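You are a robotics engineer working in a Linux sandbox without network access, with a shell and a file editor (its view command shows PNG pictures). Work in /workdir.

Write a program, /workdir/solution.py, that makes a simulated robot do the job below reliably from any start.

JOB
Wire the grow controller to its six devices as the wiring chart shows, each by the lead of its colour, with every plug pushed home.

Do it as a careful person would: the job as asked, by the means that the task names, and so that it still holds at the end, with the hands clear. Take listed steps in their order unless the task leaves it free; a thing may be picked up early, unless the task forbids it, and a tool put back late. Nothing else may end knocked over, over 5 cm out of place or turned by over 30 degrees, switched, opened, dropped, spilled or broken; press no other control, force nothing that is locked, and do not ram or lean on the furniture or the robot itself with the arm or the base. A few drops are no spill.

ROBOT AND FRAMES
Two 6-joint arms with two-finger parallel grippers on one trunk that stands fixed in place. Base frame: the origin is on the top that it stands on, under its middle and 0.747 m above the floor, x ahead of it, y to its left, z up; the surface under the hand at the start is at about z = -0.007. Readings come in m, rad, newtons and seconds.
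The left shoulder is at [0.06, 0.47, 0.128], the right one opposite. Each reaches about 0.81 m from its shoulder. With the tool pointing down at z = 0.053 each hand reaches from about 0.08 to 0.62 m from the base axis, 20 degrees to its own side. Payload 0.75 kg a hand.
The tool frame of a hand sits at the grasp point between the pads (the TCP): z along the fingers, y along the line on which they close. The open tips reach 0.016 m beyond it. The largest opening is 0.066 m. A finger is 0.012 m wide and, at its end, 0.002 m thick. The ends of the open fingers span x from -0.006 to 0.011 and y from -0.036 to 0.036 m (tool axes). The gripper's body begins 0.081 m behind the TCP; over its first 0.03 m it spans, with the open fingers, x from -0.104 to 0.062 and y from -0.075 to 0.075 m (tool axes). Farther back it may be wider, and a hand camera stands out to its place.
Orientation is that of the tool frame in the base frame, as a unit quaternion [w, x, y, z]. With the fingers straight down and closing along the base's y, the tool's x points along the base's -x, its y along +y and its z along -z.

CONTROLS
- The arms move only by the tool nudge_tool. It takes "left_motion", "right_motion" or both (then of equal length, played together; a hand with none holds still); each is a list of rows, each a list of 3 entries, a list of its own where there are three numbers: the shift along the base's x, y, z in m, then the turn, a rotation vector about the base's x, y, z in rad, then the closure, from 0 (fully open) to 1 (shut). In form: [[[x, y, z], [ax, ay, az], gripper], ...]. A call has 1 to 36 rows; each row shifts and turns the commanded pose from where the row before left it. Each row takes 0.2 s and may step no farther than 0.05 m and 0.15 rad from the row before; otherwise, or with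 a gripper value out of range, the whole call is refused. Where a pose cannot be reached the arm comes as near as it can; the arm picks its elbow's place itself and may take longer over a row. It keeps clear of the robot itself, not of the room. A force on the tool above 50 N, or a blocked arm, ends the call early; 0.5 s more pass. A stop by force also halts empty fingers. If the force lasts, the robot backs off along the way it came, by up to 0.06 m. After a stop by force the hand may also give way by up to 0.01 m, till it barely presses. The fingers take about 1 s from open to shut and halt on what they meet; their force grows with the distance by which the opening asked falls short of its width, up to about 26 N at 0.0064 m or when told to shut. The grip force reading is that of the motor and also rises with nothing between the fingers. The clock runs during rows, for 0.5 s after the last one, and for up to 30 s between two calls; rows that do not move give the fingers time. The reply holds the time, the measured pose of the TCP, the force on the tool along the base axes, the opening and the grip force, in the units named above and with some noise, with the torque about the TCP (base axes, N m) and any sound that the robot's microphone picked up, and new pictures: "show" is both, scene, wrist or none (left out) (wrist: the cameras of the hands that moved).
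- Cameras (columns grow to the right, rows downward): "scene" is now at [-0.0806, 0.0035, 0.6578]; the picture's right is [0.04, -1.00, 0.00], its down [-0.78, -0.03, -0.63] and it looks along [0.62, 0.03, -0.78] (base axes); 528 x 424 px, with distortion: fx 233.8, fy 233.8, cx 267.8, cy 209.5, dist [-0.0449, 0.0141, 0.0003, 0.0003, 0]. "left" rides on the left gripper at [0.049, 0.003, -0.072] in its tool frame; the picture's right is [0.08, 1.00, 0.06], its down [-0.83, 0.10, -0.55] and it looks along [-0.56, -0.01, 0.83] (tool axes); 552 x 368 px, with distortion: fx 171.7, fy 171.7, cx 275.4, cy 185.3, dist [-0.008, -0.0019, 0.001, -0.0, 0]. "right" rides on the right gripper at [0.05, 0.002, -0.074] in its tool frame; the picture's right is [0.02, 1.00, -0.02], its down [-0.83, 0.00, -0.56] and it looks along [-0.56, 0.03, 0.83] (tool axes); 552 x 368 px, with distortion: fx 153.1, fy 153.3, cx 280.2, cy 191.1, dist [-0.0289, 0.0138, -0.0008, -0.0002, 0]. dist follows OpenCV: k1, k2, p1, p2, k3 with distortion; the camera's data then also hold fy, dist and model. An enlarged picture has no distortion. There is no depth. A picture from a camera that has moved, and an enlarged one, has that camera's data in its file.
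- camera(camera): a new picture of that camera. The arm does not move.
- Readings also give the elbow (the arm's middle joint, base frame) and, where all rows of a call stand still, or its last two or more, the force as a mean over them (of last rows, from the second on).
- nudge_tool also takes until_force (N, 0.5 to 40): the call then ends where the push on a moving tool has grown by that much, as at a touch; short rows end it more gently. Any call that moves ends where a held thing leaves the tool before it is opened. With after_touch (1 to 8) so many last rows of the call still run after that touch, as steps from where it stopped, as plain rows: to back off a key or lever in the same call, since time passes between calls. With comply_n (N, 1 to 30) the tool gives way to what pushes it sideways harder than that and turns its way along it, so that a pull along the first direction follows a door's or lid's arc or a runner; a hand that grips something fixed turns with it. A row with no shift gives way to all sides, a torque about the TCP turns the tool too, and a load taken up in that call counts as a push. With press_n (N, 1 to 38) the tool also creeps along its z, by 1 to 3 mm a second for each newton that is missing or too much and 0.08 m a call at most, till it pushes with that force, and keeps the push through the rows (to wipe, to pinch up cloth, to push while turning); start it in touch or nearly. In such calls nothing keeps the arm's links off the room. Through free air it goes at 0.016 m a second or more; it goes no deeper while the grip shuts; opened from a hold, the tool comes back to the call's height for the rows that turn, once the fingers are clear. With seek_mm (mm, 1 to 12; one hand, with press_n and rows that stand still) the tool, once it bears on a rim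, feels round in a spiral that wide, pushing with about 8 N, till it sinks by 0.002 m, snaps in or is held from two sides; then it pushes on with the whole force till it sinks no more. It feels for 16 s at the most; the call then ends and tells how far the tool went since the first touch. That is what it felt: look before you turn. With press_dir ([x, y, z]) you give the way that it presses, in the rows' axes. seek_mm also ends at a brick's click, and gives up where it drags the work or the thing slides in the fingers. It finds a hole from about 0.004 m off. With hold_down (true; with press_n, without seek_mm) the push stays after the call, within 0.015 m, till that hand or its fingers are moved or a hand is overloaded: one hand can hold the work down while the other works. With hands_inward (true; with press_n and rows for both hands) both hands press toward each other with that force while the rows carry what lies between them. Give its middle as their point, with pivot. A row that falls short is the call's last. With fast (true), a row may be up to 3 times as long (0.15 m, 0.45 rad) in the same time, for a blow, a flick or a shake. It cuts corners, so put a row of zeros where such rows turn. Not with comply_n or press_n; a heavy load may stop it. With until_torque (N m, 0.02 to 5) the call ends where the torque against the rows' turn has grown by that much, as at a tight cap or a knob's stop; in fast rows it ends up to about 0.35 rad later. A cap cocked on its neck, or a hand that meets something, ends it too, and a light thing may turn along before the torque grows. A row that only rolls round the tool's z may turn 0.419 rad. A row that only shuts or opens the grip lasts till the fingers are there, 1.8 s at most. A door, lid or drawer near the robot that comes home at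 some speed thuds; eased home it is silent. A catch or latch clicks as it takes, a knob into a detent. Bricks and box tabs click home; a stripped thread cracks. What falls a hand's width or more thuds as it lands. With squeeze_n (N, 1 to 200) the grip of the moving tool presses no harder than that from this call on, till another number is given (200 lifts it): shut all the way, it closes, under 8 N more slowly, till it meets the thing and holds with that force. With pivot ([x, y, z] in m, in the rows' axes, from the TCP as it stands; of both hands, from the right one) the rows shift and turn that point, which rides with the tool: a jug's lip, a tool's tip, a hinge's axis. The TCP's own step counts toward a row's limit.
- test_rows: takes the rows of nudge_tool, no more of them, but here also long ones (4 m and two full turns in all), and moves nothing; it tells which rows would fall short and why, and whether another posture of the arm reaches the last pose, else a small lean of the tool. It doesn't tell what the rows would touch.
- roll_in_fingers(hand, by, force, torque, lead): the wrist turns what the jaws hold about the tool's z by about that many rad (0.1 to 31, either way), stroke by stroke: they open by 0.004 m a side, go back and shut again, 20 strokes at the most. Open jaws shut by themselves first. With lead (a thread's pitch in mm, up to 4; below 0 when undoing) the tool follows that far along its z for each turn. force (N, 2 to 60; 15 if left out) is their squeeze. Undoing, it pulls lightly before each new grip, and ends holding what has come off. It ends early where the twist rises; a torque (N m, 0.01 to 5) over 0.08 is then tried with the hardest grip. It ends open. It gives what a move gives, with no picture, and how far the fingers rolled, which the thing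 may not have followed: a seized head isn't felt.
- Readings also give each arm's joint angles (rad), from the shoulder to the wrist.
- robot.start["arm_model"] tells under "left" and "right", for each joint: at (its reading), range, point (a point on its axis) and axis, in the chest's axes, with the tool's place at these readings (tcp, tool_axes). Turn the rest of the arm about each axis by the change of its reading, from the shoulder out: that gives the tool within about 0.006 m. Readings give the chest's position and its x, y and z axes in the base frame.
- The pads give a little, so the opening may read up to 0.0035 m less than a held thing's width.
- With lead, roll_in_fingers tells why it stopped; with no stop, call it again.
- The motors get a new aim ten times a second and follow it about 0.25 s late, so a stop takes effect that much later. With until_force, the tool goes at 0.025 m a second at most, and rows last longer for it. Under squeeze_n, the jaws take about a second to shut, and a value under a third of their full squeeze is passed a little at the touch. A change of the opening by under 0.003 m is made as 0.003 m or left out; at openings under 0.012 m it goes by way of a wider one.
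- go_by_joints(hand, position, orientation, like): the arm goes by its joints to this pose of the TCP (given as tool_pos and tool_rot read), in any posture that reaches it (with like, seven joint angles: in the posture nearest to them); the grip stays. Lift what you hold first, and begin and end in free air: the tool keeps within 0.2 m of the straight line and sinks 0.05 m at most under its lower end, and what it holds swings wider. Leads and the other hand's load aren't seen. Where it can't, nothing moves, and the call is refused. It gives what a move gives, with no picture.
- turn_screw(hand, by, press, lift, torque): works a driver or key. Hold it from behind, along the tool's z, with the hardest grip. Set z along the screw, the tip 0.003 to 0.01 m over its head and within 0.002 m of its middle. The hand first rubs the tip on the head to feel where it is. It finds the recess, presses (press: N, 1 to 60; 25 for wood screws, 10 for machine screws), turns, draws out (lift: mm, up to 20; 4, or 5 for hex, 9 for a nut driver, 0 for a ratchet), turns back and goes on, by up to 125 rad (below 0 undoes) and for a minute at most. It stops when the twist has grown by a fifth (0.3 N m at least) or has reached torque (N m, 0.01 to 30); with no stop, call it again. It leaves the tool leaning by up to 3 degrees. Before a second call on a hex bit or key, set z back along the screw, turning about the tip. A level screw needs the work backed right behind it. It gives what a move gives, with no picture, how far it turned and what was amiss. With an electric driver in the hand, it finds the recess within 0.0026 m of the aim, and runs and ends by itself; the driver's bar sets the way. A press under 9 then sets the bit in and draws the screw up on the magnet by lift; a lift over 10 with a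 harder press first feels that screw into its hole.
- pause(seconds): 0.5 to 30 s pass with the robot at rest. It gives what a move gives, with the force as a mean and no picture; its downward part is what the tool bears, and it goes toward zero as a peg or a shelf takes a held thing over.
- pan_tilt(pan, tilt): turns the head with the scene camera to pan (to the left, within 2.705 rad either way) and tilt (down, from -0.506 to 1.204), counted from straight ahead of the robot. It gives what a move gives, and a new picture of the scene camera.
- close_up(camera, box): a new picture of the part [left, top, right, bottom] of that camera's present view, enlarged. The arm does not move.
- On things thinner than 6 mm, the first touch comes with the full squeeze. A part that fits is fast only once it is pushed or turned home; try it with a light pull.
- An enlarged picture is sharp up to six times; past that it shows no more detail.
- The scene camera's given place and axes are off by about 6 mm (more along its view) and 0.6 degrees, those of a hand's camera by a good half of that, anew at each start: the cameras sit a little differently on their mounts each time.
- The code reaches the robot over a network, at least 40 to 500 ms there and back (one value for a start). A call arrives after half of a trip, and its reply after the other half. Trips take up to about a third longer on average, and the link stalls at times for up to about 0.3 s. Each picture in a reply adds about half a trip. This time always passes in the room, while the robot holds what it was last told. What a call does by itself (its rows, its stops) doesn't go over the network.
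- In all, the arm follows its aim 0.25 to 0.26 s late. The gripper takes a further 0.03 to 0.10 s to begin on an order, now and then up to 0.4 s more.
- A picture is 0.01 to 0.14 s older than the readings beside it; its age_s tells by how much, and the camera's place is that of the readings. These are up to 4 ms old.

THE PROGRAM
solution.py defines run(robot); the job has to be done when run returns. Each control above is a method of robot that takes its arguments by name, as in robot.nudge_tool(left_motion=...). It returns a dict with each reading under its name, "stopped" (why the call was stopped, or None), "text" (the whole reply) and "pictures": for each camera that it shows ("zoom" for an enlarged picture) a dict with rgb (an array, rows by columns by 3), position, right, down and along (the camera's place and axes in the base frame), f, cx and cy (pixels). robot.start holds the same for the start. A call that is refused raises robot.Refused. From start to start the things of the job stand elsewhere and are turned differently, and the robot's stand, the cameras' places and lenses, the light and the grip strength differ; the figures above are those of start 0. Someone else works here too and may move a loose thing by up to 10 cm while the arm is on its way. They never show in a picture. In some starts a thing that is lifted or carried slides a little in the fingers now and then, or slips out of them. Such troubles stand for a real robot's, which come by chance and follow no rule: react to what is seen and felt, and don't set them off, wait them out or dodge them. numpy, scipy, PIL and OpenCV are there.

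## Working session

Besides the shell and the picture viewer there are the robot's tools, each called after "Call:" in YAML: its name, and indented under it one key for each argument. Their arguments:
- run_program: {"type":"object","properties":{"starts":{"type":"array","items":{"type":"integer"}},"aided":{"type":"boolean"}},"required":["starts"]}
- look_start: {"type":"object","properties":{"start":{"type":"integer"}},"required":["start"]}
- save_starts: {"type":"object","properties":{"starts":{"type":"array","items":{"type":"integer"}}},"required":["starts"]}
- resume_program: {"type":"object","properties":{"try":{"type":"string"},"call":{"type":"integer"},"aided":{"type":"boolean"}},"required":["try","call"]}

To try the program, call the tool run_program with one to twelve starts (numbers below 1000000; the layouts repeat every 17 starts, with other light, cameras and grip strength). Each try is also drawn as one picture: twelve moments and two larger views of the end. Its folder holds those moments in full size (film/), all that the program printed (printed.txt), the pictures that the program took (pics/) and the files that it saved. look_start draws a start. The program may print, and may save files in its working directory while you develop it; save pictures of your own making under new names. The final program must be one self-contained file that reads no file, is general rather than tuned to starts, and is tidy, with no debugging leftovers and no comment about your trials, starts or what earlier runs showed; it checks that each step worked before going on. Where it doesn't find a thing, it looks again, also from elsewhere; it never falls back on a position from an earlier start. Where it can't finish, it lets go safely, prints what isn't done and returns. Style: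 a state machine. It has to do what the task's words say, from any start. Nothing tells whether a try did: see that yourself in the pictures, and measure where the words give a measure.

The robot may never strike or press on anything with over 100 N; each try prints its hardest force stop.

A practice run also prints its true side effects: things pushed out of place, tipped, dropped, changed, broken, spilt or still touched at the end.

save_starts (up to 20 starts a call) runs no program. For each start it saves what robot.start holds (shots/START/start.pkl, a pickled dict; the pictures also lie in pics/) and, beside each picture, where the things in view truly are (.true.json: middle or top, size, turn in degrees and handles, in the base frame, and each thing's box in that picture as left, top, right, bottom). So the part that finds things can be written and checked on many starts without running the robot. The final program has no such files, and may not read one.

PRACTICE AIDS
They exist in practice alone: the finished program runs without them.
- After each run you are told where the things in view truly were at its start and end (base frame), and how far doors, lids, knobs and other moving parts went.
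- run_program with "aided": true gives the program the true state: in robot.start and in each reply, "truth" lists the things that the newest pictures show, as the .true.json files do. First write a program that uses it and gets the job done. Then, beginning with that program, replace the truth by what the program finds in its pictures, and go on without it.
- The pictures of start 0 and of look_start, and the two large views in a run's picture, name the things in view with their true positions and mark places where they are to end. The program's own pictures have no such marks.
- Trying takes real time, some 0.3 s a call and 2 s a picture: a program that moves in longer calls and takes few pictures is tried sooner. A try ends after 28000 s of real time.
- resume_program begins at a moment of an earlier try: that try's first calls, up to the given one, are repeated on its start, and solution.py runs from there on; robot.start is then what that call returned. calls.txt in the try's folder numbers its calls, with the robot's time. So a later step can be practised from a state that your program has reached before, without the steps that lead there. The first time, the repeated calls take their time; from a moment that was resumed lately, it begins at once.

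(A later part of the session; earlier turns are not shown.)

View /workdir/dev/m.png

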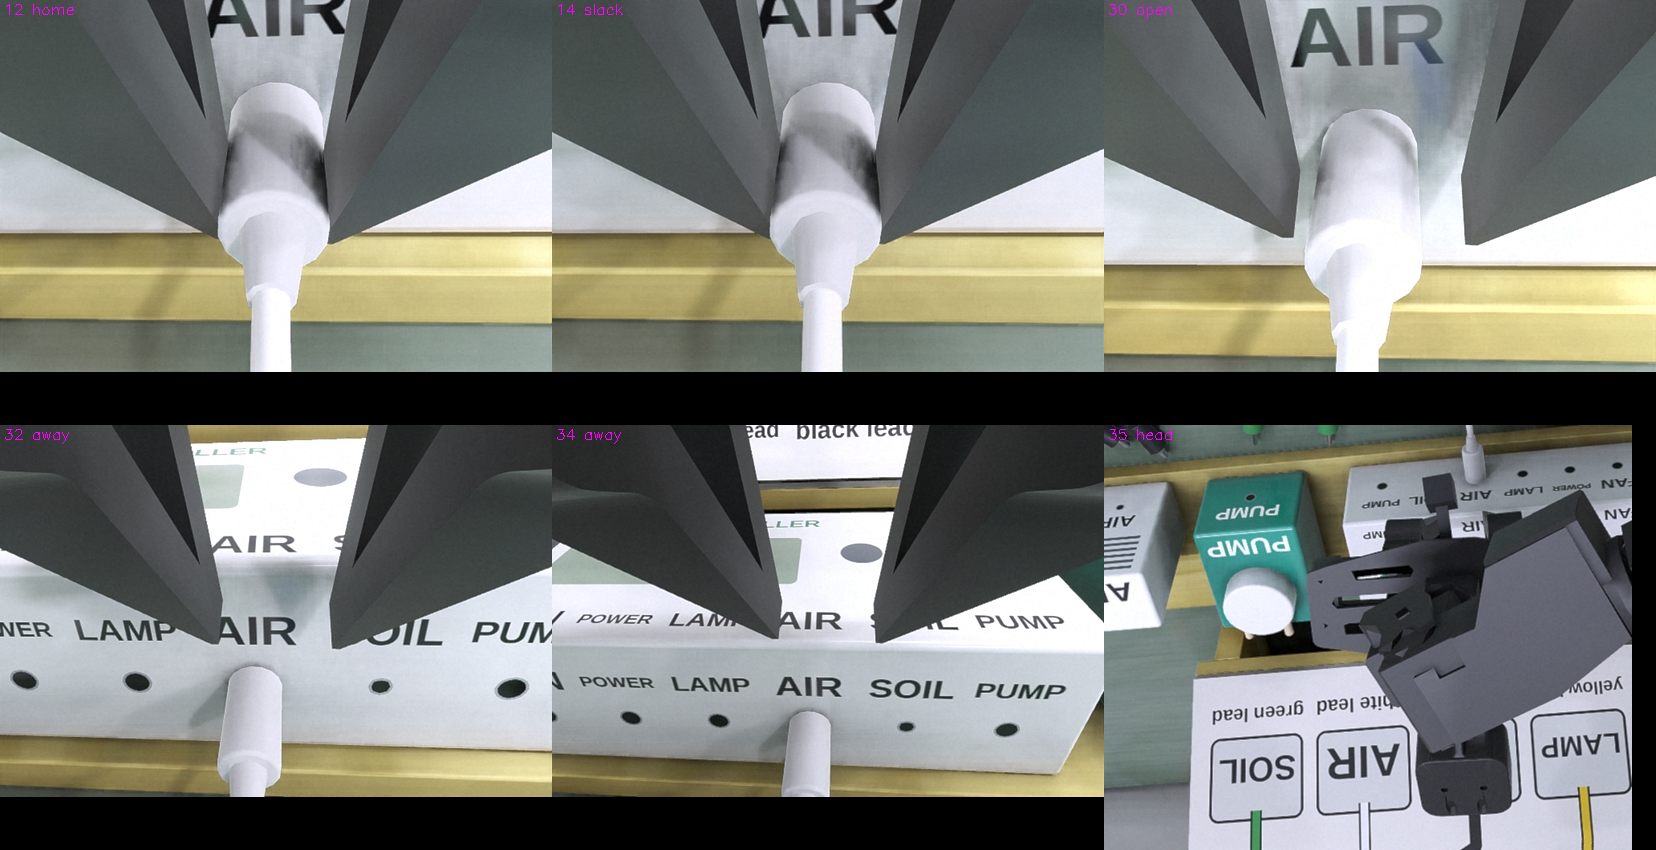

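```bash
cd /workdir && wc -l src/*.py dev/*.py && ls runs | tail -30
```

```text
  155 src/10_base.py
  138 src/20_rack.py
   46 src/25_chart.py
  215 src/30_arm.py
   30 src/35_room.py
  122 src/40_calibration.py
   99 src/70_job.py
   15 dev/aid.py
   23 dev/an1.py
   39 dev/base0.py
   25 dev/common.py
   19 dev/e_cal.py
   41 dev/e_ins.py
   41 dev/e_push.py
   17 dev/e_rep.py
   24 dev/fing.py
   34 dev/fing2.py
   37 dev/fit.py
   39 dev/geo.py
   55 dev/harness.py
   18 dev/kin0.py
   12 dev/mont.py
   14 dev/plot.py
   37 dev/rack0.py
   95 dev/sfm.py
    5 dev/snaps.py
    5 dev/t_chart.py
   17 dev/t_rack.py
   25 dev/t_rack2.py
   13 dev/t_rack3.py
 1455 total
007_start11
007_start12
007_start13
007_start14
007_start15
007_start16
007_start9
008_start0
009_start17
009_start30
010_start17
011_start17
012_start17
012_start34
013_start18
013_start19
013_start20
013_start21
013_start22
013_start23
013_start25
013_start28
013_start29
013_start30
013_start31
013_start32
014_start17
015_start17
016_start17
017_start17
```

```bash
cd /workdir && cat src/10_base.py src/20_rack.py
```

```text
"""Wire the grow controller to its six devices as the wiring chart shows.

The head camera finds the sockets and reads the chart. Each arm then calibrates itself on
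the sockets with its hand camera. A state machine takes the plugs one by one from the table
to their sockets, checks every step by eye or by feel, and inspects all twelve at the end.
"""
from dataclasses import dataclass, field

import cv2
import numpy as np
from scipy import ndimage
from scipy.optimize import least_squares, linear_sum_assignment, minimize
from scipy.spatial.transform import Rotation

UP = np.array([0.0, 0.0, 1.0])
DEG = np.pi / 180
MM = 0.001


class Trouble(Exception):
    """A step did not work; the state machine decides how to go on."""


# ---------------------------------------------------------------- geometry and pictures

def unit(v):
    return v / np.linalg.norm(v, axis=-1, keepdims=True)


def turn(rotvec):
    return Rotation.from_rotvec(rotvec).as_matrix()


def turn_between(a, b):
    """The rotation vector that takes orientation a to orientation b."""
    return Rotation.from_matrix(b @ a.T).as_rotvec()


def wrap(angle):
    return (angle + np.pi) % (2 * np.pi) - np.pi


def level(heading):
    return np.array([np.cos(heading), np.sin(heading), 0.0])


def hand_axes(heading, tilt, roll=0.0):
    """Fingers down, leaning ahead by tilt and rolled about the heading."""
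    return (turn(UP * heading) @ turn([roll, 0, 0]) @ turn([0, -tilt, 0])
            @ np.diag([-1.0, 1.0, -1.0]))


def plane_grid(origin, down, right, rows, columns, step):
    """Points of a plane, as an image: rows and columns are (from, to) along its two axes."""
    a = np.arange(rows[0], rows[1] + step / 2, step)
    b = np.arange(columns[0], columns[1] + step / 2, step)
    return origin + a[:, None, None] * np.asarray(down) + b[None, :, None] * np.asarray(right)


def blur(image, sigma):
    return cv2.GaussianBlur(np.ascontiguousarray(image, np.float32), (0, 0), sigma)


def disc(radius):
    size = 2 * int(round(radius)) + 1
    return cv2.getStructuringElement(cv2.MORPH_ELLIPSE, (size, size))


def peak_of(score):
    return np.unravel_index(np.argmax(score), score.shape)


class View:
    """An undistorted picture with the place and the axes of its camera."""

    def __init__(self, picture):
        self.rgb = picture["rgb"]
        self.f = picture["f"]
        self.centre = np.array([picture["cx"], picture["cy"]]) - 0.5
        self.read_place = np.array(picture["position"], float)
        axes = np.column_stack([picture[name] for name in ("right", "down", "along")])
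        self.read_axes = Rotation.from_matrix(axes).as_matrix()
        self.place, self.axes = self.read_place, self.read_axes
        self.joints = self.opening = None

    def project(self, points):
        local = (points - self.place) @ self.axes
        return self.centre + self.f * local[..., :2] / np.maximum(local[..., 2:], 1e-4)

    def rays(self, pixels):
        flat = (np.asarray(pixels, float) - self.centre) / self.f
        return unit(np.concatenate([flat, np.ones_like(flat[..., :1])], -1) @ self.axes.T)

    def margin(self, points):
        """How many pixels the points lie inside the picture; below zero outside."""
        pixels = self.project(points)
        return np.minimum(pixels, np.array(self.rgb.shape[1::-1]) - 1 - pixels).min(-1)

    def sample(self, points, image=None):
        """The picture, or an image made from it, at a two-dimensional array of points."""
        image = self.rgb.astype(np.float32) if image is None else image
        pixels = np.clip(self.project(points), -9, 9999).astype(np.float32)
        return cv2.remap(image, pixels, None, cv2.INTER_LINEAR, borderMode=cv2.BORDER_REPLICATE)


def mosaic(views, points):
    """The points' colours, each from the view that holds it best, and where any view does."""
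    image = np.zeros(points.shape, np.float32)
    best = np.zeros(points.shape[:2])
    for view in views:
        margin = view.margin(points)
        better = margin > best
        image[better] = view.sample(points)[better]
        best[better] = margin[better]
    return image, best > 0


def close_up(robot, camera, direction, half_width):
    """An enlarged picture round a direction (camera axes), half_width wide as a tangent."""
    lens = robot.start["pictures"][camera]
    size = np.array(lens["rgb"].shape[1::-1], float)
    flat = direction[:2] / max(direction[2], 0.2 * np.linalg.norm(direction))
    k1, k2 = lens["dist"][:2] if "dist" in lens else (0.0, 0.0)
    square = min(flat @ flat, 2.0)
    middle = [lens["cx"], lens["cy"]] + lens["f"] * flat * (1 + k1 * square + k2 * square ** 2)
    half = min(half_width * lens["f"], size[0] / 2) * size / size[0]
    middle = np.clip(middle, half, size - half)
    box = [float(value) for value in np.r_[middle - half, middle + half]]
    return View(robot.close_up(camera=camera, box=box)["pictures"]["zoom"])


class Head:
    """The scene camera, with the correction of its pose that calibration finds."""

    def __init__(self, robot):
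        self.robot = robot
        self.error = np.zeros(6)
        self.view = None

    def aim(self, pan, tilt):
        self.view = View(self.robot.pan_tilt(pan=pan, tilt=tilt)["pictures"]["scene"])

    def camera_pose(self, view, error):
        return view.read_place + view.read_axes @ error[3:], view.read_axes @ turn(error[:3])

    def correct(self, view):
        view.place, view.axes = self.camera_pose(view, self.error)
        return view

    def look(self, point, half_width):
        self.correct(self.view)
        direction = (point - self.view.place) @ self.view.axes
        return self.correct(close_up(self.robot, "scene", direction, half_width))


# ---------------------------------------------------------------- the rack and the chart

SOCKET_HEIGHT = 0.040                   # of a socket's axis over the table
HOLE_RADII = (0.0021, 0.0031)           # for thin pins and for thick pins
BOARD_LIP = 0.010                       # the board stands out so far before the faces
RACK_HALF_LENGTH = 0.39
DEVICE_HEIGHT = 0.115                   # of the tallest one, over the table
CHART_FOOT = (0.135, 0.060)             # behind the faces, and over the sockets
CHART_LEAN = 28 * DEG


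class Rack:
    """Sockets 0 to 5 are the controller's and 6 to 11 the devices', each from left to right.

    shape: the controller's middle, the heading into the sockets, their pitch, and for each
    device's socket how far it lies behind, left of and above that middle.
    """

    def __init__(self, shape):
        self.shape = np.array(shape, float)
        self.centre, self.heading, self.pitch = self.shape[:3], self.shape[3], self.shape[4]
        self.axes = turn(UP * self.heading)
        self.inward, self.left = self.axes[:, 0], self.axes[:, 1]
        ports = np.outer(2.5 - np.arange(6), [0, self.pitch, 0])
        self.sockets = self.centre + np.vstack([ports, self.shape[5:].reshape(6, 3)]) @ self.axes.T

    def local(self, points):
        return (points - self.centre) @ self.axes

    def point(self, before, left, above):
        return self.centre + self.axes @ [-before, left, above]


def hole_score(grey, step, radius):
    """How much darker a disc round each pixel is than nearly all of its rim."""
    smooth = blur(grey, max(0.3 * MM / step, 0.6))
    core = disc(0.6 * radius / step).astype(np.float32)
    inside = cv2.filter2D(smooth, -1, core / core.sum())
    reach = (radius + 0.3 * MM) / step
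    rim = [ndimage.shift(smooth, (reach * np.sin(a), reach * np.cos(a)), order=1, mode="nearest")
           for a in np.arange(12) * np.pi / 6]
    return np.sort(rim, axis=0)[:3].mean(0) - inside


def log_grey(rgb):
    return np.log(rgb.mean(-1) + 20.0)


def fit_hole(view, rack, guess, radius):
    """The middle and radius of the hole at guess on the face plane, or None if none is there."""
    angles = np.arange(36) * np.pi / 18
    spokes = np.outer(np.cos(angles), rack.left) + np.outer(np.sin(angles), UP)
    radii = np.linspace(0.3, 1.7, 57) * radius
    basis = np.column_stack([np.cos(angles), np.sin(angles), np.ones(36)])
    grey = view.rgb.mean(-1, dtype=np.float32)
    centre = guess
    for _ in range(3):
        points = centre + radii[None, :, None] * spokes[:, None]
        if view.margin(points).min() < 0:
            return None
        rise = ndimage.gaussian_filter(view.sample(points, grey), (0.7, 2.0), order=(0, 1),
                                       mode=("wrap", "nearest"))
        edge = radii[rise.argmax(1)]
        weight = np.ones(36)
        for tolerance in (0.3, 0.2, 0.1, 0.07):
            fit = np.linalg.lstsq(basis * weight[:, None], edge * weight, rcond=None)[0]
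            miss = np.abs(basis @ fit - edge) / radius
            weight = 1 / (1 + (miss / tolerance) ** 2)
        centre = centre + fit[0] * rack.left + fit[1] * UP
    if np.mean(miss < 0.13) < 0.7 or not 0.7 < fit[2] / radius < 1.35:
        return None
    return centre, fit[2]


def find_hole(view, rack, guess, radius, reach):
    """The hole within reach of guess on the face plane, or None."""
    step, span = 0.25 * MM, reach + 2 * radius
    grid = plane_grid(guess, -UP, -rack.left, (-span, span), (-span, span), step)
    score = hole_score(log_grey(view.sample(grid)), step, radius)
    score[(np.linalg.norm(grid - guess, axis=2) > reach) | (view.margin(grid) < 3)] = 0
    found = fit_hole(view, rack, grid[peak_of(score)], radius) if score.max() > 0.06 else None
    return found[0] if found else None


def find_port_row(views, around):
    """Six dark dots in an even row at socket height, from left to right, or None."""
    step = 0.5 * MM
    grid = plane_grid(around, [-1, 0, 0], [0, -1, 0], (-0.2, 0.2), (-0.24, 0.24), step)
    top, seen = mosaic(views, grid)
    grey = blur(log_grey(top), 1.0)
    ring = cv2.circle(np.zeros((21, 21), np.uint8), (10, 10), 10, 1)
    score = np.where(seen, cv2.erode(grey, ring) - grey, 0)
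    peaks = (score == ndimage.maximum_filter(score, 11)) & (score > 0.25)
    dots, strength = grid[peaks], score[peaks]
    best, best_strength = None, 0.0
    for first in dots:
        for span in dots - first:
            if span[1] < -0.1 and 0.125 < np.linalg.norm(span) < 0.19:
                even = first + np.outer(np.arange(6) / 5, span)
                distance = np.linalg.norm(even[:, None] - dots, axis=2)
                nearest = distance.argmin(1)
                if distance.min(1).max() < 2.5 * MM and strength[nearest].sum() > best_strength:
                    best, best_strength = dots[nearest], strength[nearest].sum()
    return best


def find_sockets(views, row):
    """The rack and its holes' radii, from the controller's row and views of the whole front."""
    stride = np.polyfit(np.arange(6), row, 1)[0]
    shape = np.r_[row.mean(0), np.arctan2(stride[0], -stride[1]), np.linalg.norm(stride)]
    rack = Rack(np.r_[shape, np.zeros(18)])
    step = 0.3 * MM
    grid = plane_grid(rack.centre, -UP, -rack.left, (-0.011, 0.012),
                      (-RACK_HALF_LENGTH, RACK_HALF_LENGTH), step)
    front, seen = mosaic(views, grid)
    score = np.max([hole_score(log_grey(front), step, radius) for radius in HOLE_RADII], axis=0)
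    local = rack.local(grid)
    score[~seen | (np.abs(local[..., 2] + MM) > 6 * MM)] = 0
    devices = []
    for side in (1, -1):
        free = np.where(side * local[..., 1] > 3.8 * rack.pitch, score, 0)
        for _ in range(3):
            if free.max() < 0.04:
                return None
            devices.append(local[peak_of(free)])
            free[np.abs(local[..., 1] - devices[-1][1]) < 0.05] = 0
    rack = Rack(np.r_[shape, np.ravel(sorted(devices, key=lambda place: -place[1]))])
    radii = []
    for socket in rack.sockets:
        view = max(views, key=lambda v: v.margin(socket))
        fits = [fit_hole(view, rack, socket, radius) for radius in HOLE_RADII]
        if not any(fits):
            return None
        measured = np.mean([fit[1] for fit in fits if fit])
        radii.append(min(HOLE_RADII, key=lambda radius: abs(np.log(radius / measured))))
    return rack, radii
```

```bash
cd /workdir && cat src/30_arm.py src/35_room.py
```

```text
# ---------------------------------------------------------------- the arms

JOINTS = [0, 1, 3, 4, 5, 6]             # the entries of the readings that are real joints
FULL_OPENING = 0.066
FINGER_END = np.array([0.004, 0.0, 0.0155])     # the middle of the tips' edges, tool frame
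JOINT_FRICTION = np.array([0.003, 0.016, 0.0055, 0.004, 0.005, 0.003])    # rad of command
JOINT_SAG = np.array([0.0, 0.002, -0.01, 0.0, 0.0, 0.0])
JOINT_STIFFNESS = np.array([140.0, 140.0, 330.0, 28.0, 55.0, 10.0])         # N m per rad
MAX_ROWS = 36


class Chain:
    """The kinematics of one arm."""

    def __init__(self, model, chest):
        self.axis = unit(np.array(model["axis"], float)[JOINTS])
        self.point = np.array(model["point"])[JOINTS] + chest
        self.at = np.array(model["at"])[JOINTS]
        self.low, self.high = np.array(model["range"])[JOINTS].T
        self.tcp = np.array(model["tcp"]) + chest
        self.tool_axes = Rotation.from_matrix(np.transpose(model["tool_axes"])).as_matrix()
        self.cross = np.cross(np.eye(3), self.axis[:, None])

    def links(self, joints):
        """The tool's place and axes, and a point on each joint's axis with its direction."""
        angle = (joints - self.at)[:, None, None]
        turns = (np.eye(3) + np.sin(angle) * self.cross
                 + (1 - np.cos(angle)) * self.cross @ self.cross)
        rotation, shift, points, axes = np.eye(3), np.zeros(3), [], []
        for point, axis, own in zip(self.point, self.axis, turns):
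            points.append(rotation @ point + shift)
            axes.append(rotation @ axis)
            rotation = rotation @ own
            shift = points[-1] - rotation @ point
        return (rotation @ self.tcp + shift, rotation @ self.tool_axes,
                np.array(points), np.array(axes))

    def miss(self, joints, place, axes):
        """What is left from these joints to a pose, and how each joint changes the pose."""
        now_place, now_axes, points, directions = self.links(joints)
        jacobian = np.hstack([np.cross(directions, now_place - points), directions]).T
        return np.r_[place - now_place, turn_between(now_axes, axes)], jacobian

    def refine(self, joints, place, axes):
        """Coarsely read joints, brought to agree with the tool's finely read pose."""
        miss, jacobian = self.miss(joints, place, axes)
        weighted = jacobian.T / np.repeat([0.1 * MM, 0.0006], 3) ** 2
        return joints + np.linalg.solve(weighted @ jacobian + np.eye(6) / 0.002 ** 2,
                                        weighted @ miss)

    def solve(self, place, axes, seed):
        """The joints for a pose, or None where it is out of reach."""
        joints = seed.copy()
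        twist = self.links(seed)[1].T @ axes
        joints[5] += (np.arctan2(twist[1, 0] - twist[0, 1], twist[0, 0] + twist[1, 1])
                      * np.sign(self.axis[5] @ self.tool_axes[:, 2]))
        for _ in range(25):
            miss, jacobian = self.miss(joints, place, axes)
            if np.abs(miss).max() < 1e-6:
                joints[5] = wrap(joints[5])
                return joints if self.room(joints) > 0 else None
            step = np.linalg.solve(jacobian.T @ jacobian + 1e-7 * np.eye(6), jacobian.T @ miss)
            joints += step / max(1.0, np.abs(step).max() / 0.4)
        return None

    def room(self, joints):
        return np.minimum(joints - self.low, self.high - joints).min()


def lead_of(joints, senses):
    """How far the command leads joints that turn in these senses, by friction and by sag."""
    lean = np.sin(joints[..., 1:2]) * np.eye(6)[1]
    return senses * (JOINT_FRICTION + 0.005 * lean) + JOINT_SAG - 0.017 * lean


class Arm:
    """One arm with its hand camera. Poses are true ones, as far as calibration knows them.

    error: the joints' offsets, the camera's turn about the fingertips, and shifts of the
    shoulder and of the tool.
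    """

    def __init__(self, robot, side):
        self.robot, self.side = robot, side
        self.sign = 1 if side == "left" else -1
        self.chain = Chain(robot.start["arm_model"][side], robot.start["chest position"])
        self.error = np.zeros(15)
        self.closure = 0.0
        self.snaps = 0
        self.read(robot.start)
        self.command = self.joints.copy()
        camera = View(robot.start["pictures"][side])
        self.read_mount_place = (camera.place - self.chain.tcp) @ self.chain.tool_axes
        self.mount_place = self.read_mount_place
        self.mount_axes = self.chain.tool_axes.T @ camera.axes

    def read(self, reply):
        joints = np.array(reply[f"{self.side}_joint angles"], float)[JOINTS]
        axes = Rotation.from_quat(np.roll(reply[f"{self.side}_tool_rot"], -1)).as_matrix()
        self.joints = self.chain.refine(joints, reply[f"{self.side}_tool_pos"], axes)
        self.opening = reply[f"{self.side}_grip_width"]
        self.snaps += "snap" in str(reply.get("heard", ""))

    def pose_at(self, joints, error):
        place, axes = self.chain.links(joints + error[:6])[:2]
        return place + error[9:12] + axes @ error[12:], axes

    @property
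    def pose(self):
        return self.pose_at(self.joints, self.error)

    def joints_for(self, place, axes, seed=None):
        seed = self.chain.at if seed is None else seed
        joints = self.chain.solve(place - self.error[9:12] - axes @ self.error[12:], axes,
                                  seed + self.error[:6])
        return None if joints is None else joints - self.error[:6]

    def camera_pose(self, view, error):
        place, axes = self.pose_at(view.joints, error)
        twist = turn(error[6:9])
        mount_place = FINGER_END + twist @ (self.mount_place - FINGER_END)
        return place + axes @ mount_place, axes @ twist @ self.mount_axes

    def correct(self, view):
        view.place, view.axes = self.camera_pose(view, self.error)
        return view

    def look(self, point, half_width):
        place, axes = self.pose
        direction = ((point - place) @ axes - self.mount_place) @ self.mount_axes
        view = close_up(self.robot, self.side, direction, half_width)
        axes = view.read_axes @ self.mount_axes.T
        place = view.read_place - axes @ self.read_mount_place
        view.joints = self.joints = self.chain.refine(self.joints, place, axes)
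        view.opening = self.opening
        return self.correct(view)

    def send(self, commands, **options):
        """Plays joint commands as rows; tells why the robot stopped, or None."""
        poses = [self.chain.links(joints)[:2] for joints in [self.command, *commands]]
        rows = []
        for a, b in zip(poses, poses[1:]):
            shift, twist = b[0] - a[0], turn_between(a[1], b[1])
            parts = 1 + int(max(np.linalg.norm(shift) / 0.048, np.linalg.norm(twist) / 0.145))
            rows += [[(shift / parts).tolist(), (twist / parts).tolist(), self.closure]] * parts
        for first in range(0, len(rows), MAX_ROWS):
            motion = {f"{self.side}_motion": rows[first:first + MAX_ROWS]}
            reply = self.robot.nudge_tool(**motion, **options)
            self.read(reply)
            if reply["stopped"]:
                self.command = self.joints.copy()
                return reply["stopped"]
        self.command = commands[-1]
        return None

    def path(self, joints, place, axes, stride):
        """Joints along a straight line to a pose, easing off toward its end."""
        goal = self.joints_for(place, axes)
        if goal is None:
            raise Trouble(f"the {self.side} hand cannot reach there")
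        start, start_axes = self.pose_at(joints, self.error)
        length = max(np.linalg.norm(place - start) / stride, np.abs(goal - joints).max() / 0.11,
                     np.linalg.norm(turn_between(start_axes, axes)) / 0.11)
        speeds = np.r_[np.ones(int(length)), 0.65, 0.3, 0.05]
        path = []
        for part in np.cumsum(speeds) / speeds.sum():
            between = joints + part * (goal - joints)
            straight = self.joints_for(start + part * (place - start),
                                       self.pose_at(between, self.error)[1], between)
            path.append(between if straight is None else straight)
        return path

    def move(self, places, axes=None, stride=0.035, trust=1.0):
        """Moves straight to a place, or through several, with the joints' play made up for.

        Where the arm comes to rest tells where its command lies. trust is how far to go by
        that: 0 for a move that may end in touch with something.
        """
        axes = self.pose[1] if axes is None else axes
        path = [self.joints]
        for place in np.reshape(places, (-1, 3)):
            path += self.path(path[-1], place, axes, stride)
        path = np.array(path[1:])
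        rest = lead_of(self.joints, 0)
        sense = np.clip((self.command - self.joints - rest) / (lead_of(self.joints, 1) - rest), -1, 1)
        senses = []
        for step in np.diff(path, axis=0, prepend=[self.joints]):
            sense = np.clip(sense + step / 0.001, -1, 1)
            senses.append(sense)
        stopped = self.send(path + lead_of(path, np.array(senses)))
        if stopped:
            raise Trouble(f"the {self.side} arm was stopped: {stopped}")
        self.command = self.command + trust * (self.joints - path[-1])

    def push(self, point, direction, force):
        """Bears on what is held with a force through a point, and is slack in all other ways."""
        place, axes = self.chain.links(self.joints + self.error[:6])[:2]
        jacobian = self.chain.miss(self.joints + self.error[:6], place, axes)[1]
        rates = np.linalg.solve(jacobian, np.r_[direction, 0, 0, 0])
        torques = force * jacobian.T @ np.r_[direction, np.cross(point - self.pose[0], direction)]
        senses = np.clip(4 * rates, -1, 1) * np.sign(force)
        goal = self.joints + lead_of(self.joints, senses) + torques / JOINT_STIFFNESS
        rows = 2 + int(np.abs(goal - self.command).max() / 0.03)
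        return self.send(np.linspace(self.command, goal, rows + 1)[1:])

    def open_to(self, opening):
        """Sets the opening for the rows to come."""
        self.closure = float(np.clip(1 - opening / FULL_OPENING, 0, 1))

    def grip(self, opening):
        rows = 1 + int(5 * abs(opening - self.opening) / FULL_OPENING)
        self.open_to(opening)
        return self.send([self.command] * rows)


SIDE_ROOM = 0.60                        # the table reaches so far to either side of the rack's middle
PALM = np.array([(x, y, z) for x in (-0.104, -0.06, -0.02, 0.02, 0.062)
                 for y in (-0.075, -0.04, 0.0, 0.04, 0.075) for z in (-0.081, -0.111)])
LINK_RADIUS = 0.04


def box_distance(points, low, high):
    beyond = np.maximum(low - points, points - high)
    return np.linalg.norm(np.maximum(beyond, 0), axis=-1) + np.minimum(beyond.max(-1), 0)


def clearance(arm, rack, joints):
    """The least gap between the arm, without its fingers, and rack, chart, table and wall."""
    place, axes, pivots, _ = arm.chain.links(joints + arm.error[:6])
    links = np.vstack([np.linspace(pivots[2], pivots[4], 5), (place + 3 * pivots[4]) / 4])
    points = rack.local(np.vstack([place + PALM @ axes.T, links]))
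    devices = box_distance(points, [0, -RACK_HALF_LENGTH, -1],
                           [1, RACK_HALF_LENGTH, DEVICE_HEIGHT - SOCKET_HEIGHT])
    on_chart = (points - [CHART_FOOT[0], 0, CHART_FOOT[1]]) @ turn([0, CHART_LEAN, 0])
    chart = box_distance(on_chart, [-0.02, -0.25, -1], [1, 0.25, 0.32])
    gaps = np.min([devices, chart, points[:, 2] + SOCKET_HEIGHT, SIDE_ROOM - points[:, 1]], axis=0)
    return min(gaps[:len(PALM)].min(), gaps[len(PALM):].min() - LINK_RADIUS)


def reachable(arm, rack, place, axes, gap):
    joints = arm.joints_for(place, axes)
    return (joints is not None and arm.chain.room(joints) > 0.08
            and clearance(arm, rack, joints) > gap)
```

```bash
cd /workdir && cat src/40_calibration.py src/70_job.py
```

```text
# ---------------------------------------------------------------- calibration

ARM_DOUBT = np.r_[np.array([1.5, 1.5, 1.5, 3, 3, 3]) * DEG, [0.5 * DEG] * 3, [0.7 * MM] * 6]
HEAD_DOUBT = np.r_[[0.6 * DEG] * 3, 5 * MM, 5 * MM, 10 * MM]
RACK_DOUBT = np.r_[0.05, 0.05, 0.02, 0.1, 0.005, np.tile([0.7 * MM, 0.02, 3 * MM], 6)]


def finger_edges(opening):
    """The outline of both fingertips (tool frame) as edges that have the finger on their right."""
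    edges = []
    for side in (1, -1):
        near = FINGER_END + [0.005, side * opening / 2, 0]
        far, outer = near - [0.0098, 0, 0], near + [0, side * 0.002, 0]
        outline = [(far + 0.022 * np.array([-0.1, 0, -1]), far), (far, near),
                   (outer, outer + 0.018 * np.array([0.28, side * 0.27, -1]))]
        edges += [edge[::side] for edge in outline]
    return np.array(edges)


def hidden_by_hand(arm, view, points, margin):
    """Whether the fingers or the palm, grown by margin, stand between the camera and points."""
    place, axes = arm.pose_at(view.joints, arm.error)
    ahead = (points - place) @ axes - arm.mount_place
    hidden = np.zeros(points.shape[:-1], bool)
    for x in (-0.004, 0.003, 0.009, 0.015):
        part = (x - arm.mount_place[0]) / np.minimum(ahead[..., :1], -1e-6)
        _, y, z = np.moveaxis(arm.mount_place + part * ahead, -1, 0)
        up, out = FINGER_END[2] - z, np.abs(y) - view.opening / 2
        finger = ((up > max(0, (x - 0.009) / 0.28) - margin) & (out > -margin)
                  & (out < 0.002 + 0.3 * up + margin))
        hidden |= (part[..., 0] < 1) & (finger | (up > 0.06))
    return hidden


def locate_camera(arm, views):
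    """Corrects the camera's place on the hand so that the fingers' outline fits the views."""
    def contrast(shifts, greys, gap):
        total = 0
        for view, grey in zip(views, greys):
            place, axes = arm.pose_at(view.joints, arm.error)
            edges = place + finger_edges(view.opening) @ axes.T
            along = unit(np.diff(view.project(edges), axis=1)[:, 0])
            inward = np.tile(along[:, ::-1] * [-1, 1], (10, 1))
            points = np.linspace(edges[:, 0], edges[:, 1], 12)[1:-1].reshape(-1, 3)
            pixels = view.project(points - (shifts * MM @ axes.T)[:, None])
            outside, inside = (
                ndimage.map_coordinates(grey, (pixels + way * inward).T[::-1], order=1,
                                        mode="nearest") for way in (-gap, gap))
            total += np.tanh(outside - inside).mean(0) / len(views)
        return total

    logs = [np.log(view.rgb.max(2) + 15.0) for view in views]
    coarse, fine = [blur(log, 3) for log in logs], [blur(log, 1.2) for log in logs]
    shifts = np.mgrid[-12:13, -9:10, -14:15].reshape(3, -1).T
    start = shifts[contrast(shifts, coarse, 4).argmax()]
    fit = minimize(lambda shift: -contrast(shift[None], fine, 1.5)[0], start, method="Nelder-Mead",
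                   options={"initial_simplex": start + 0.7 * np.eye(4, 3), "xatol": 0.02})
    if -fit.fun < 0.2:
        raise Trouble(f"the {arm.side} camera does not show the fingers")
    arm.mount_place = arm.mount_place + fit.x * MM


class Calibration:
    """Fits the rack and the errors of head and arms to all sightings of the sockets."""

    def __init__(self, head, arms, rack, radii):
        self.eyes, self.rack, self.radii = [head, *arms], rack, radii
        self.doubt = np.r_[HEAD_DOUBT, ARM_DOUBT, ARM_DOUBT, RACK_DOUBT]
        self.first_shape = rack.shape
        self.state = np.zeros(len(self.doubt))
        self.sightings = []

    def add(self, eye, view, holes):
        """holes: for some sockets, a point on the ray along which the view shows it."""
        if holes:
            rays = unit((np.array(list(holes.values())) - view.place) @ view.axes)
            self.sightings.append((eye, view, list(holes), rays))

    def sight(self, eye, view, reach, sockets=range(12)):
        """Adds the sockets that a view shows near their expected places; tells how many."""
        holes = {}
        for number in sockets:
            socket = self.rack.sockets[number]
            facing = unit(socket - view.place) @ self.rack.inward
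            pixels = self.radii[number] * view.f * facing / np.linalg.norm(socket - view.place)
            if (view.margin(socket) < 8 or pixels < 1.5 or facing < 0.35
                    or isinstance(eye, Arm) and hidden_by_hand(eye, view, socket, 4 * MM)):
                continue
            hole = find_hole(view, self.rack, socket, self.radii[number], reach)
            if hole is not None:
                holes[number] = hole
        self.add(eye, view, holes)
        return len(holes)

    def unpack(self, state):
        *errors, shape = np.split(state * self.doubt, [6, 21, 36])
        return dict(zip(self.eyes, errors)), Rack(self.first_shape + shape)

    def misses(self, state):
        """By how much each sighting's ray misses its socket, in units of the usual scatter."""
        errors, rack = self.unpack(state)
        misses = []
        for eye, view, sockets, rays in self.sightings:
            place, axes = eye.camera_pose(view, errors[eye])
            local = (rack.sockets[sockets] - place) @ axes
            scatter = np.hypot(0.2 * MM, 0.25 * local[:, 2:] / view.f)
            misses.append(np.cross(local, rays) / scatter)
        return np.vstack(misses)

    def solve(self):
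        def residuals(state):
            misses = self.misses(state)
            tamed = misses / (1 + (misses ** 2).sum(1, keepdims=True) / 9) ** 0.25
            return np.r_[tamed.ravel(), state]

        self.state = least_squares(residuals, self.state, method="lm", ftol=1e-4).x
        errors, self.rack = self.unpack(self.state)
        for eye, error in errors.items():
            eye.error = error
        return np.median(np.linalg.norm(self.misses(self.state), axis=1))


# ---------------------------------------------------------------- the job

HEAD_TILT = 0.92
TRAVEL_HEIGHT = 0.055                   # of the tool over the sockets: the palm clears the rack
WORK_TILT = 20 * DEG


class Job:
    def __init__(self, robot):
        self.robot = robot
        self.head = Head(robot)
        self.arms = [Arm(robot, "left"), Arm(robot, "right")]
        self.calibration = None
        self.wiring = None

    @property
    def rack(self):
        return self.calibration.rack

    def park(self, arm):
        """Takes the hand up and aside, out of the head's view and the other arm's way."""
        spot = np.array([0.30, arm.sign * 0.37, 0.28])
        if np.linalg.norm(arm.pose[0] - spot) > 0.04:
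            arm.move(spot, hand_axes(0, 0))

    def survey(self):
        for arm in self.arms:
            self.park(arm)
        for pan in (0.0, 0.3, -0.3):
            self.head.aim(pan, HEAD_TILT)
            if self.find_rack(turn(UP * pan) @ [0.38, 0.0, SOCKET_HEIGHT - 0.005]):
                return "calibrate"
        raise Trouble("the sockets or the chart were not found")

    def find_rack(self, around):
        head = self.head
        row = find_port_row([head.look(around + [0, y, 0], 0.25) for y in (0.09, -0.09)], around)
        if row is None:
            return False
        along = unit(row[0] - row[-1])
        views = [head.look(row.mean(0) + left * along, 0.2) for left in (0.25, 0.0, -0.25)]
        found = find_sockets(views, row)
        if found is None:
            return False
        self.calibration = Calibration(head, self.arms, *found)
        for view in views:
            self.calibration.sight(head, view, 2 * MM)
        chart = head.look(chart_grid(self.rack, 0.01).mean((0, 1)), 0.45)
        self.wiring = read_chart(chart, self.rack)
        return self.wiring is not None

    def viewpoint(self, arm, left, heading, low):
        """A pose from which the hand's camera shows the sockets round a point of the front."""
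        axes = hand_axes(self.rack.heading + heading, WORK_TILT if low else 30 * DEG)
        if low:
            return self.rack.point(0.06, left, 0.03), axes
        sight = 0.24 * unit(np.array([-0.2, 0.0, 1.0]))
        return self.rack.point(0, left, 0) - axes @ (arm.mount_place + sight), axes

    def calibrate_arm(self, arm):
        calibration = self.calibration
        over_table = self.rack.point(0.14, arm.sign * 0.15, 0.09)
        arm.move(over_table, hand_axes(self.rack.heading, 0))
        views = []
        for opening in (0.02, 0.045):
            arm.grip(opening)
            views.append(arm.look(arm.pose[0], 0.5))
        locate_camera(arm, views)
        arm.open_to(FULL_OPENING)
        for left in (0.02, 0.06, -0.03):
            arm.move(*self.viewpoint(arm, arm.sign * left, 0, low=False))
            view = arm.look(self.rack.centre, 0.65)
            row = find_port_row([view], self.rack.centre)
            if row is not None:
                break
        else:
            raise Trouble(f"the {arm.side} camera does not find the controller")
        calibration.add(arm, view, dict(enumerate(row)))
        calibration.solve()
        calibration.sightings.pop()
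        calibration.sight(arm, arm.correct(view), 4 * MM)
        for left, heading, low in ((0.08, 0.7, False), (0.08, -0.7, False), (0.2, 0.0, False),
                                   (0.29, 0.0, True), (0.12, 0.0, True), (0.0, 0.0, True)):
            pose = self.viewpoint(arm, arm.sign * left, arm.sign * heading, low)
            if reachable(arm, self.rack, *pose, gap=0.015):
                arm.move(*pose)
                view = arm.look(self.rack.point(0, arm.sign * left, 0), 0.7)
                calibration.sight(arm, view, 8 * MM)
                scatter = calibration.solve()
        if scatter > 3:
            raise Trouble(f"the {arm.side} arm's calibration does not fit")

    def calibrate(self):
        for arm in self.arms:
            self.calibrate_arm(arm)
            self.park(arm)
        return "choose"
```

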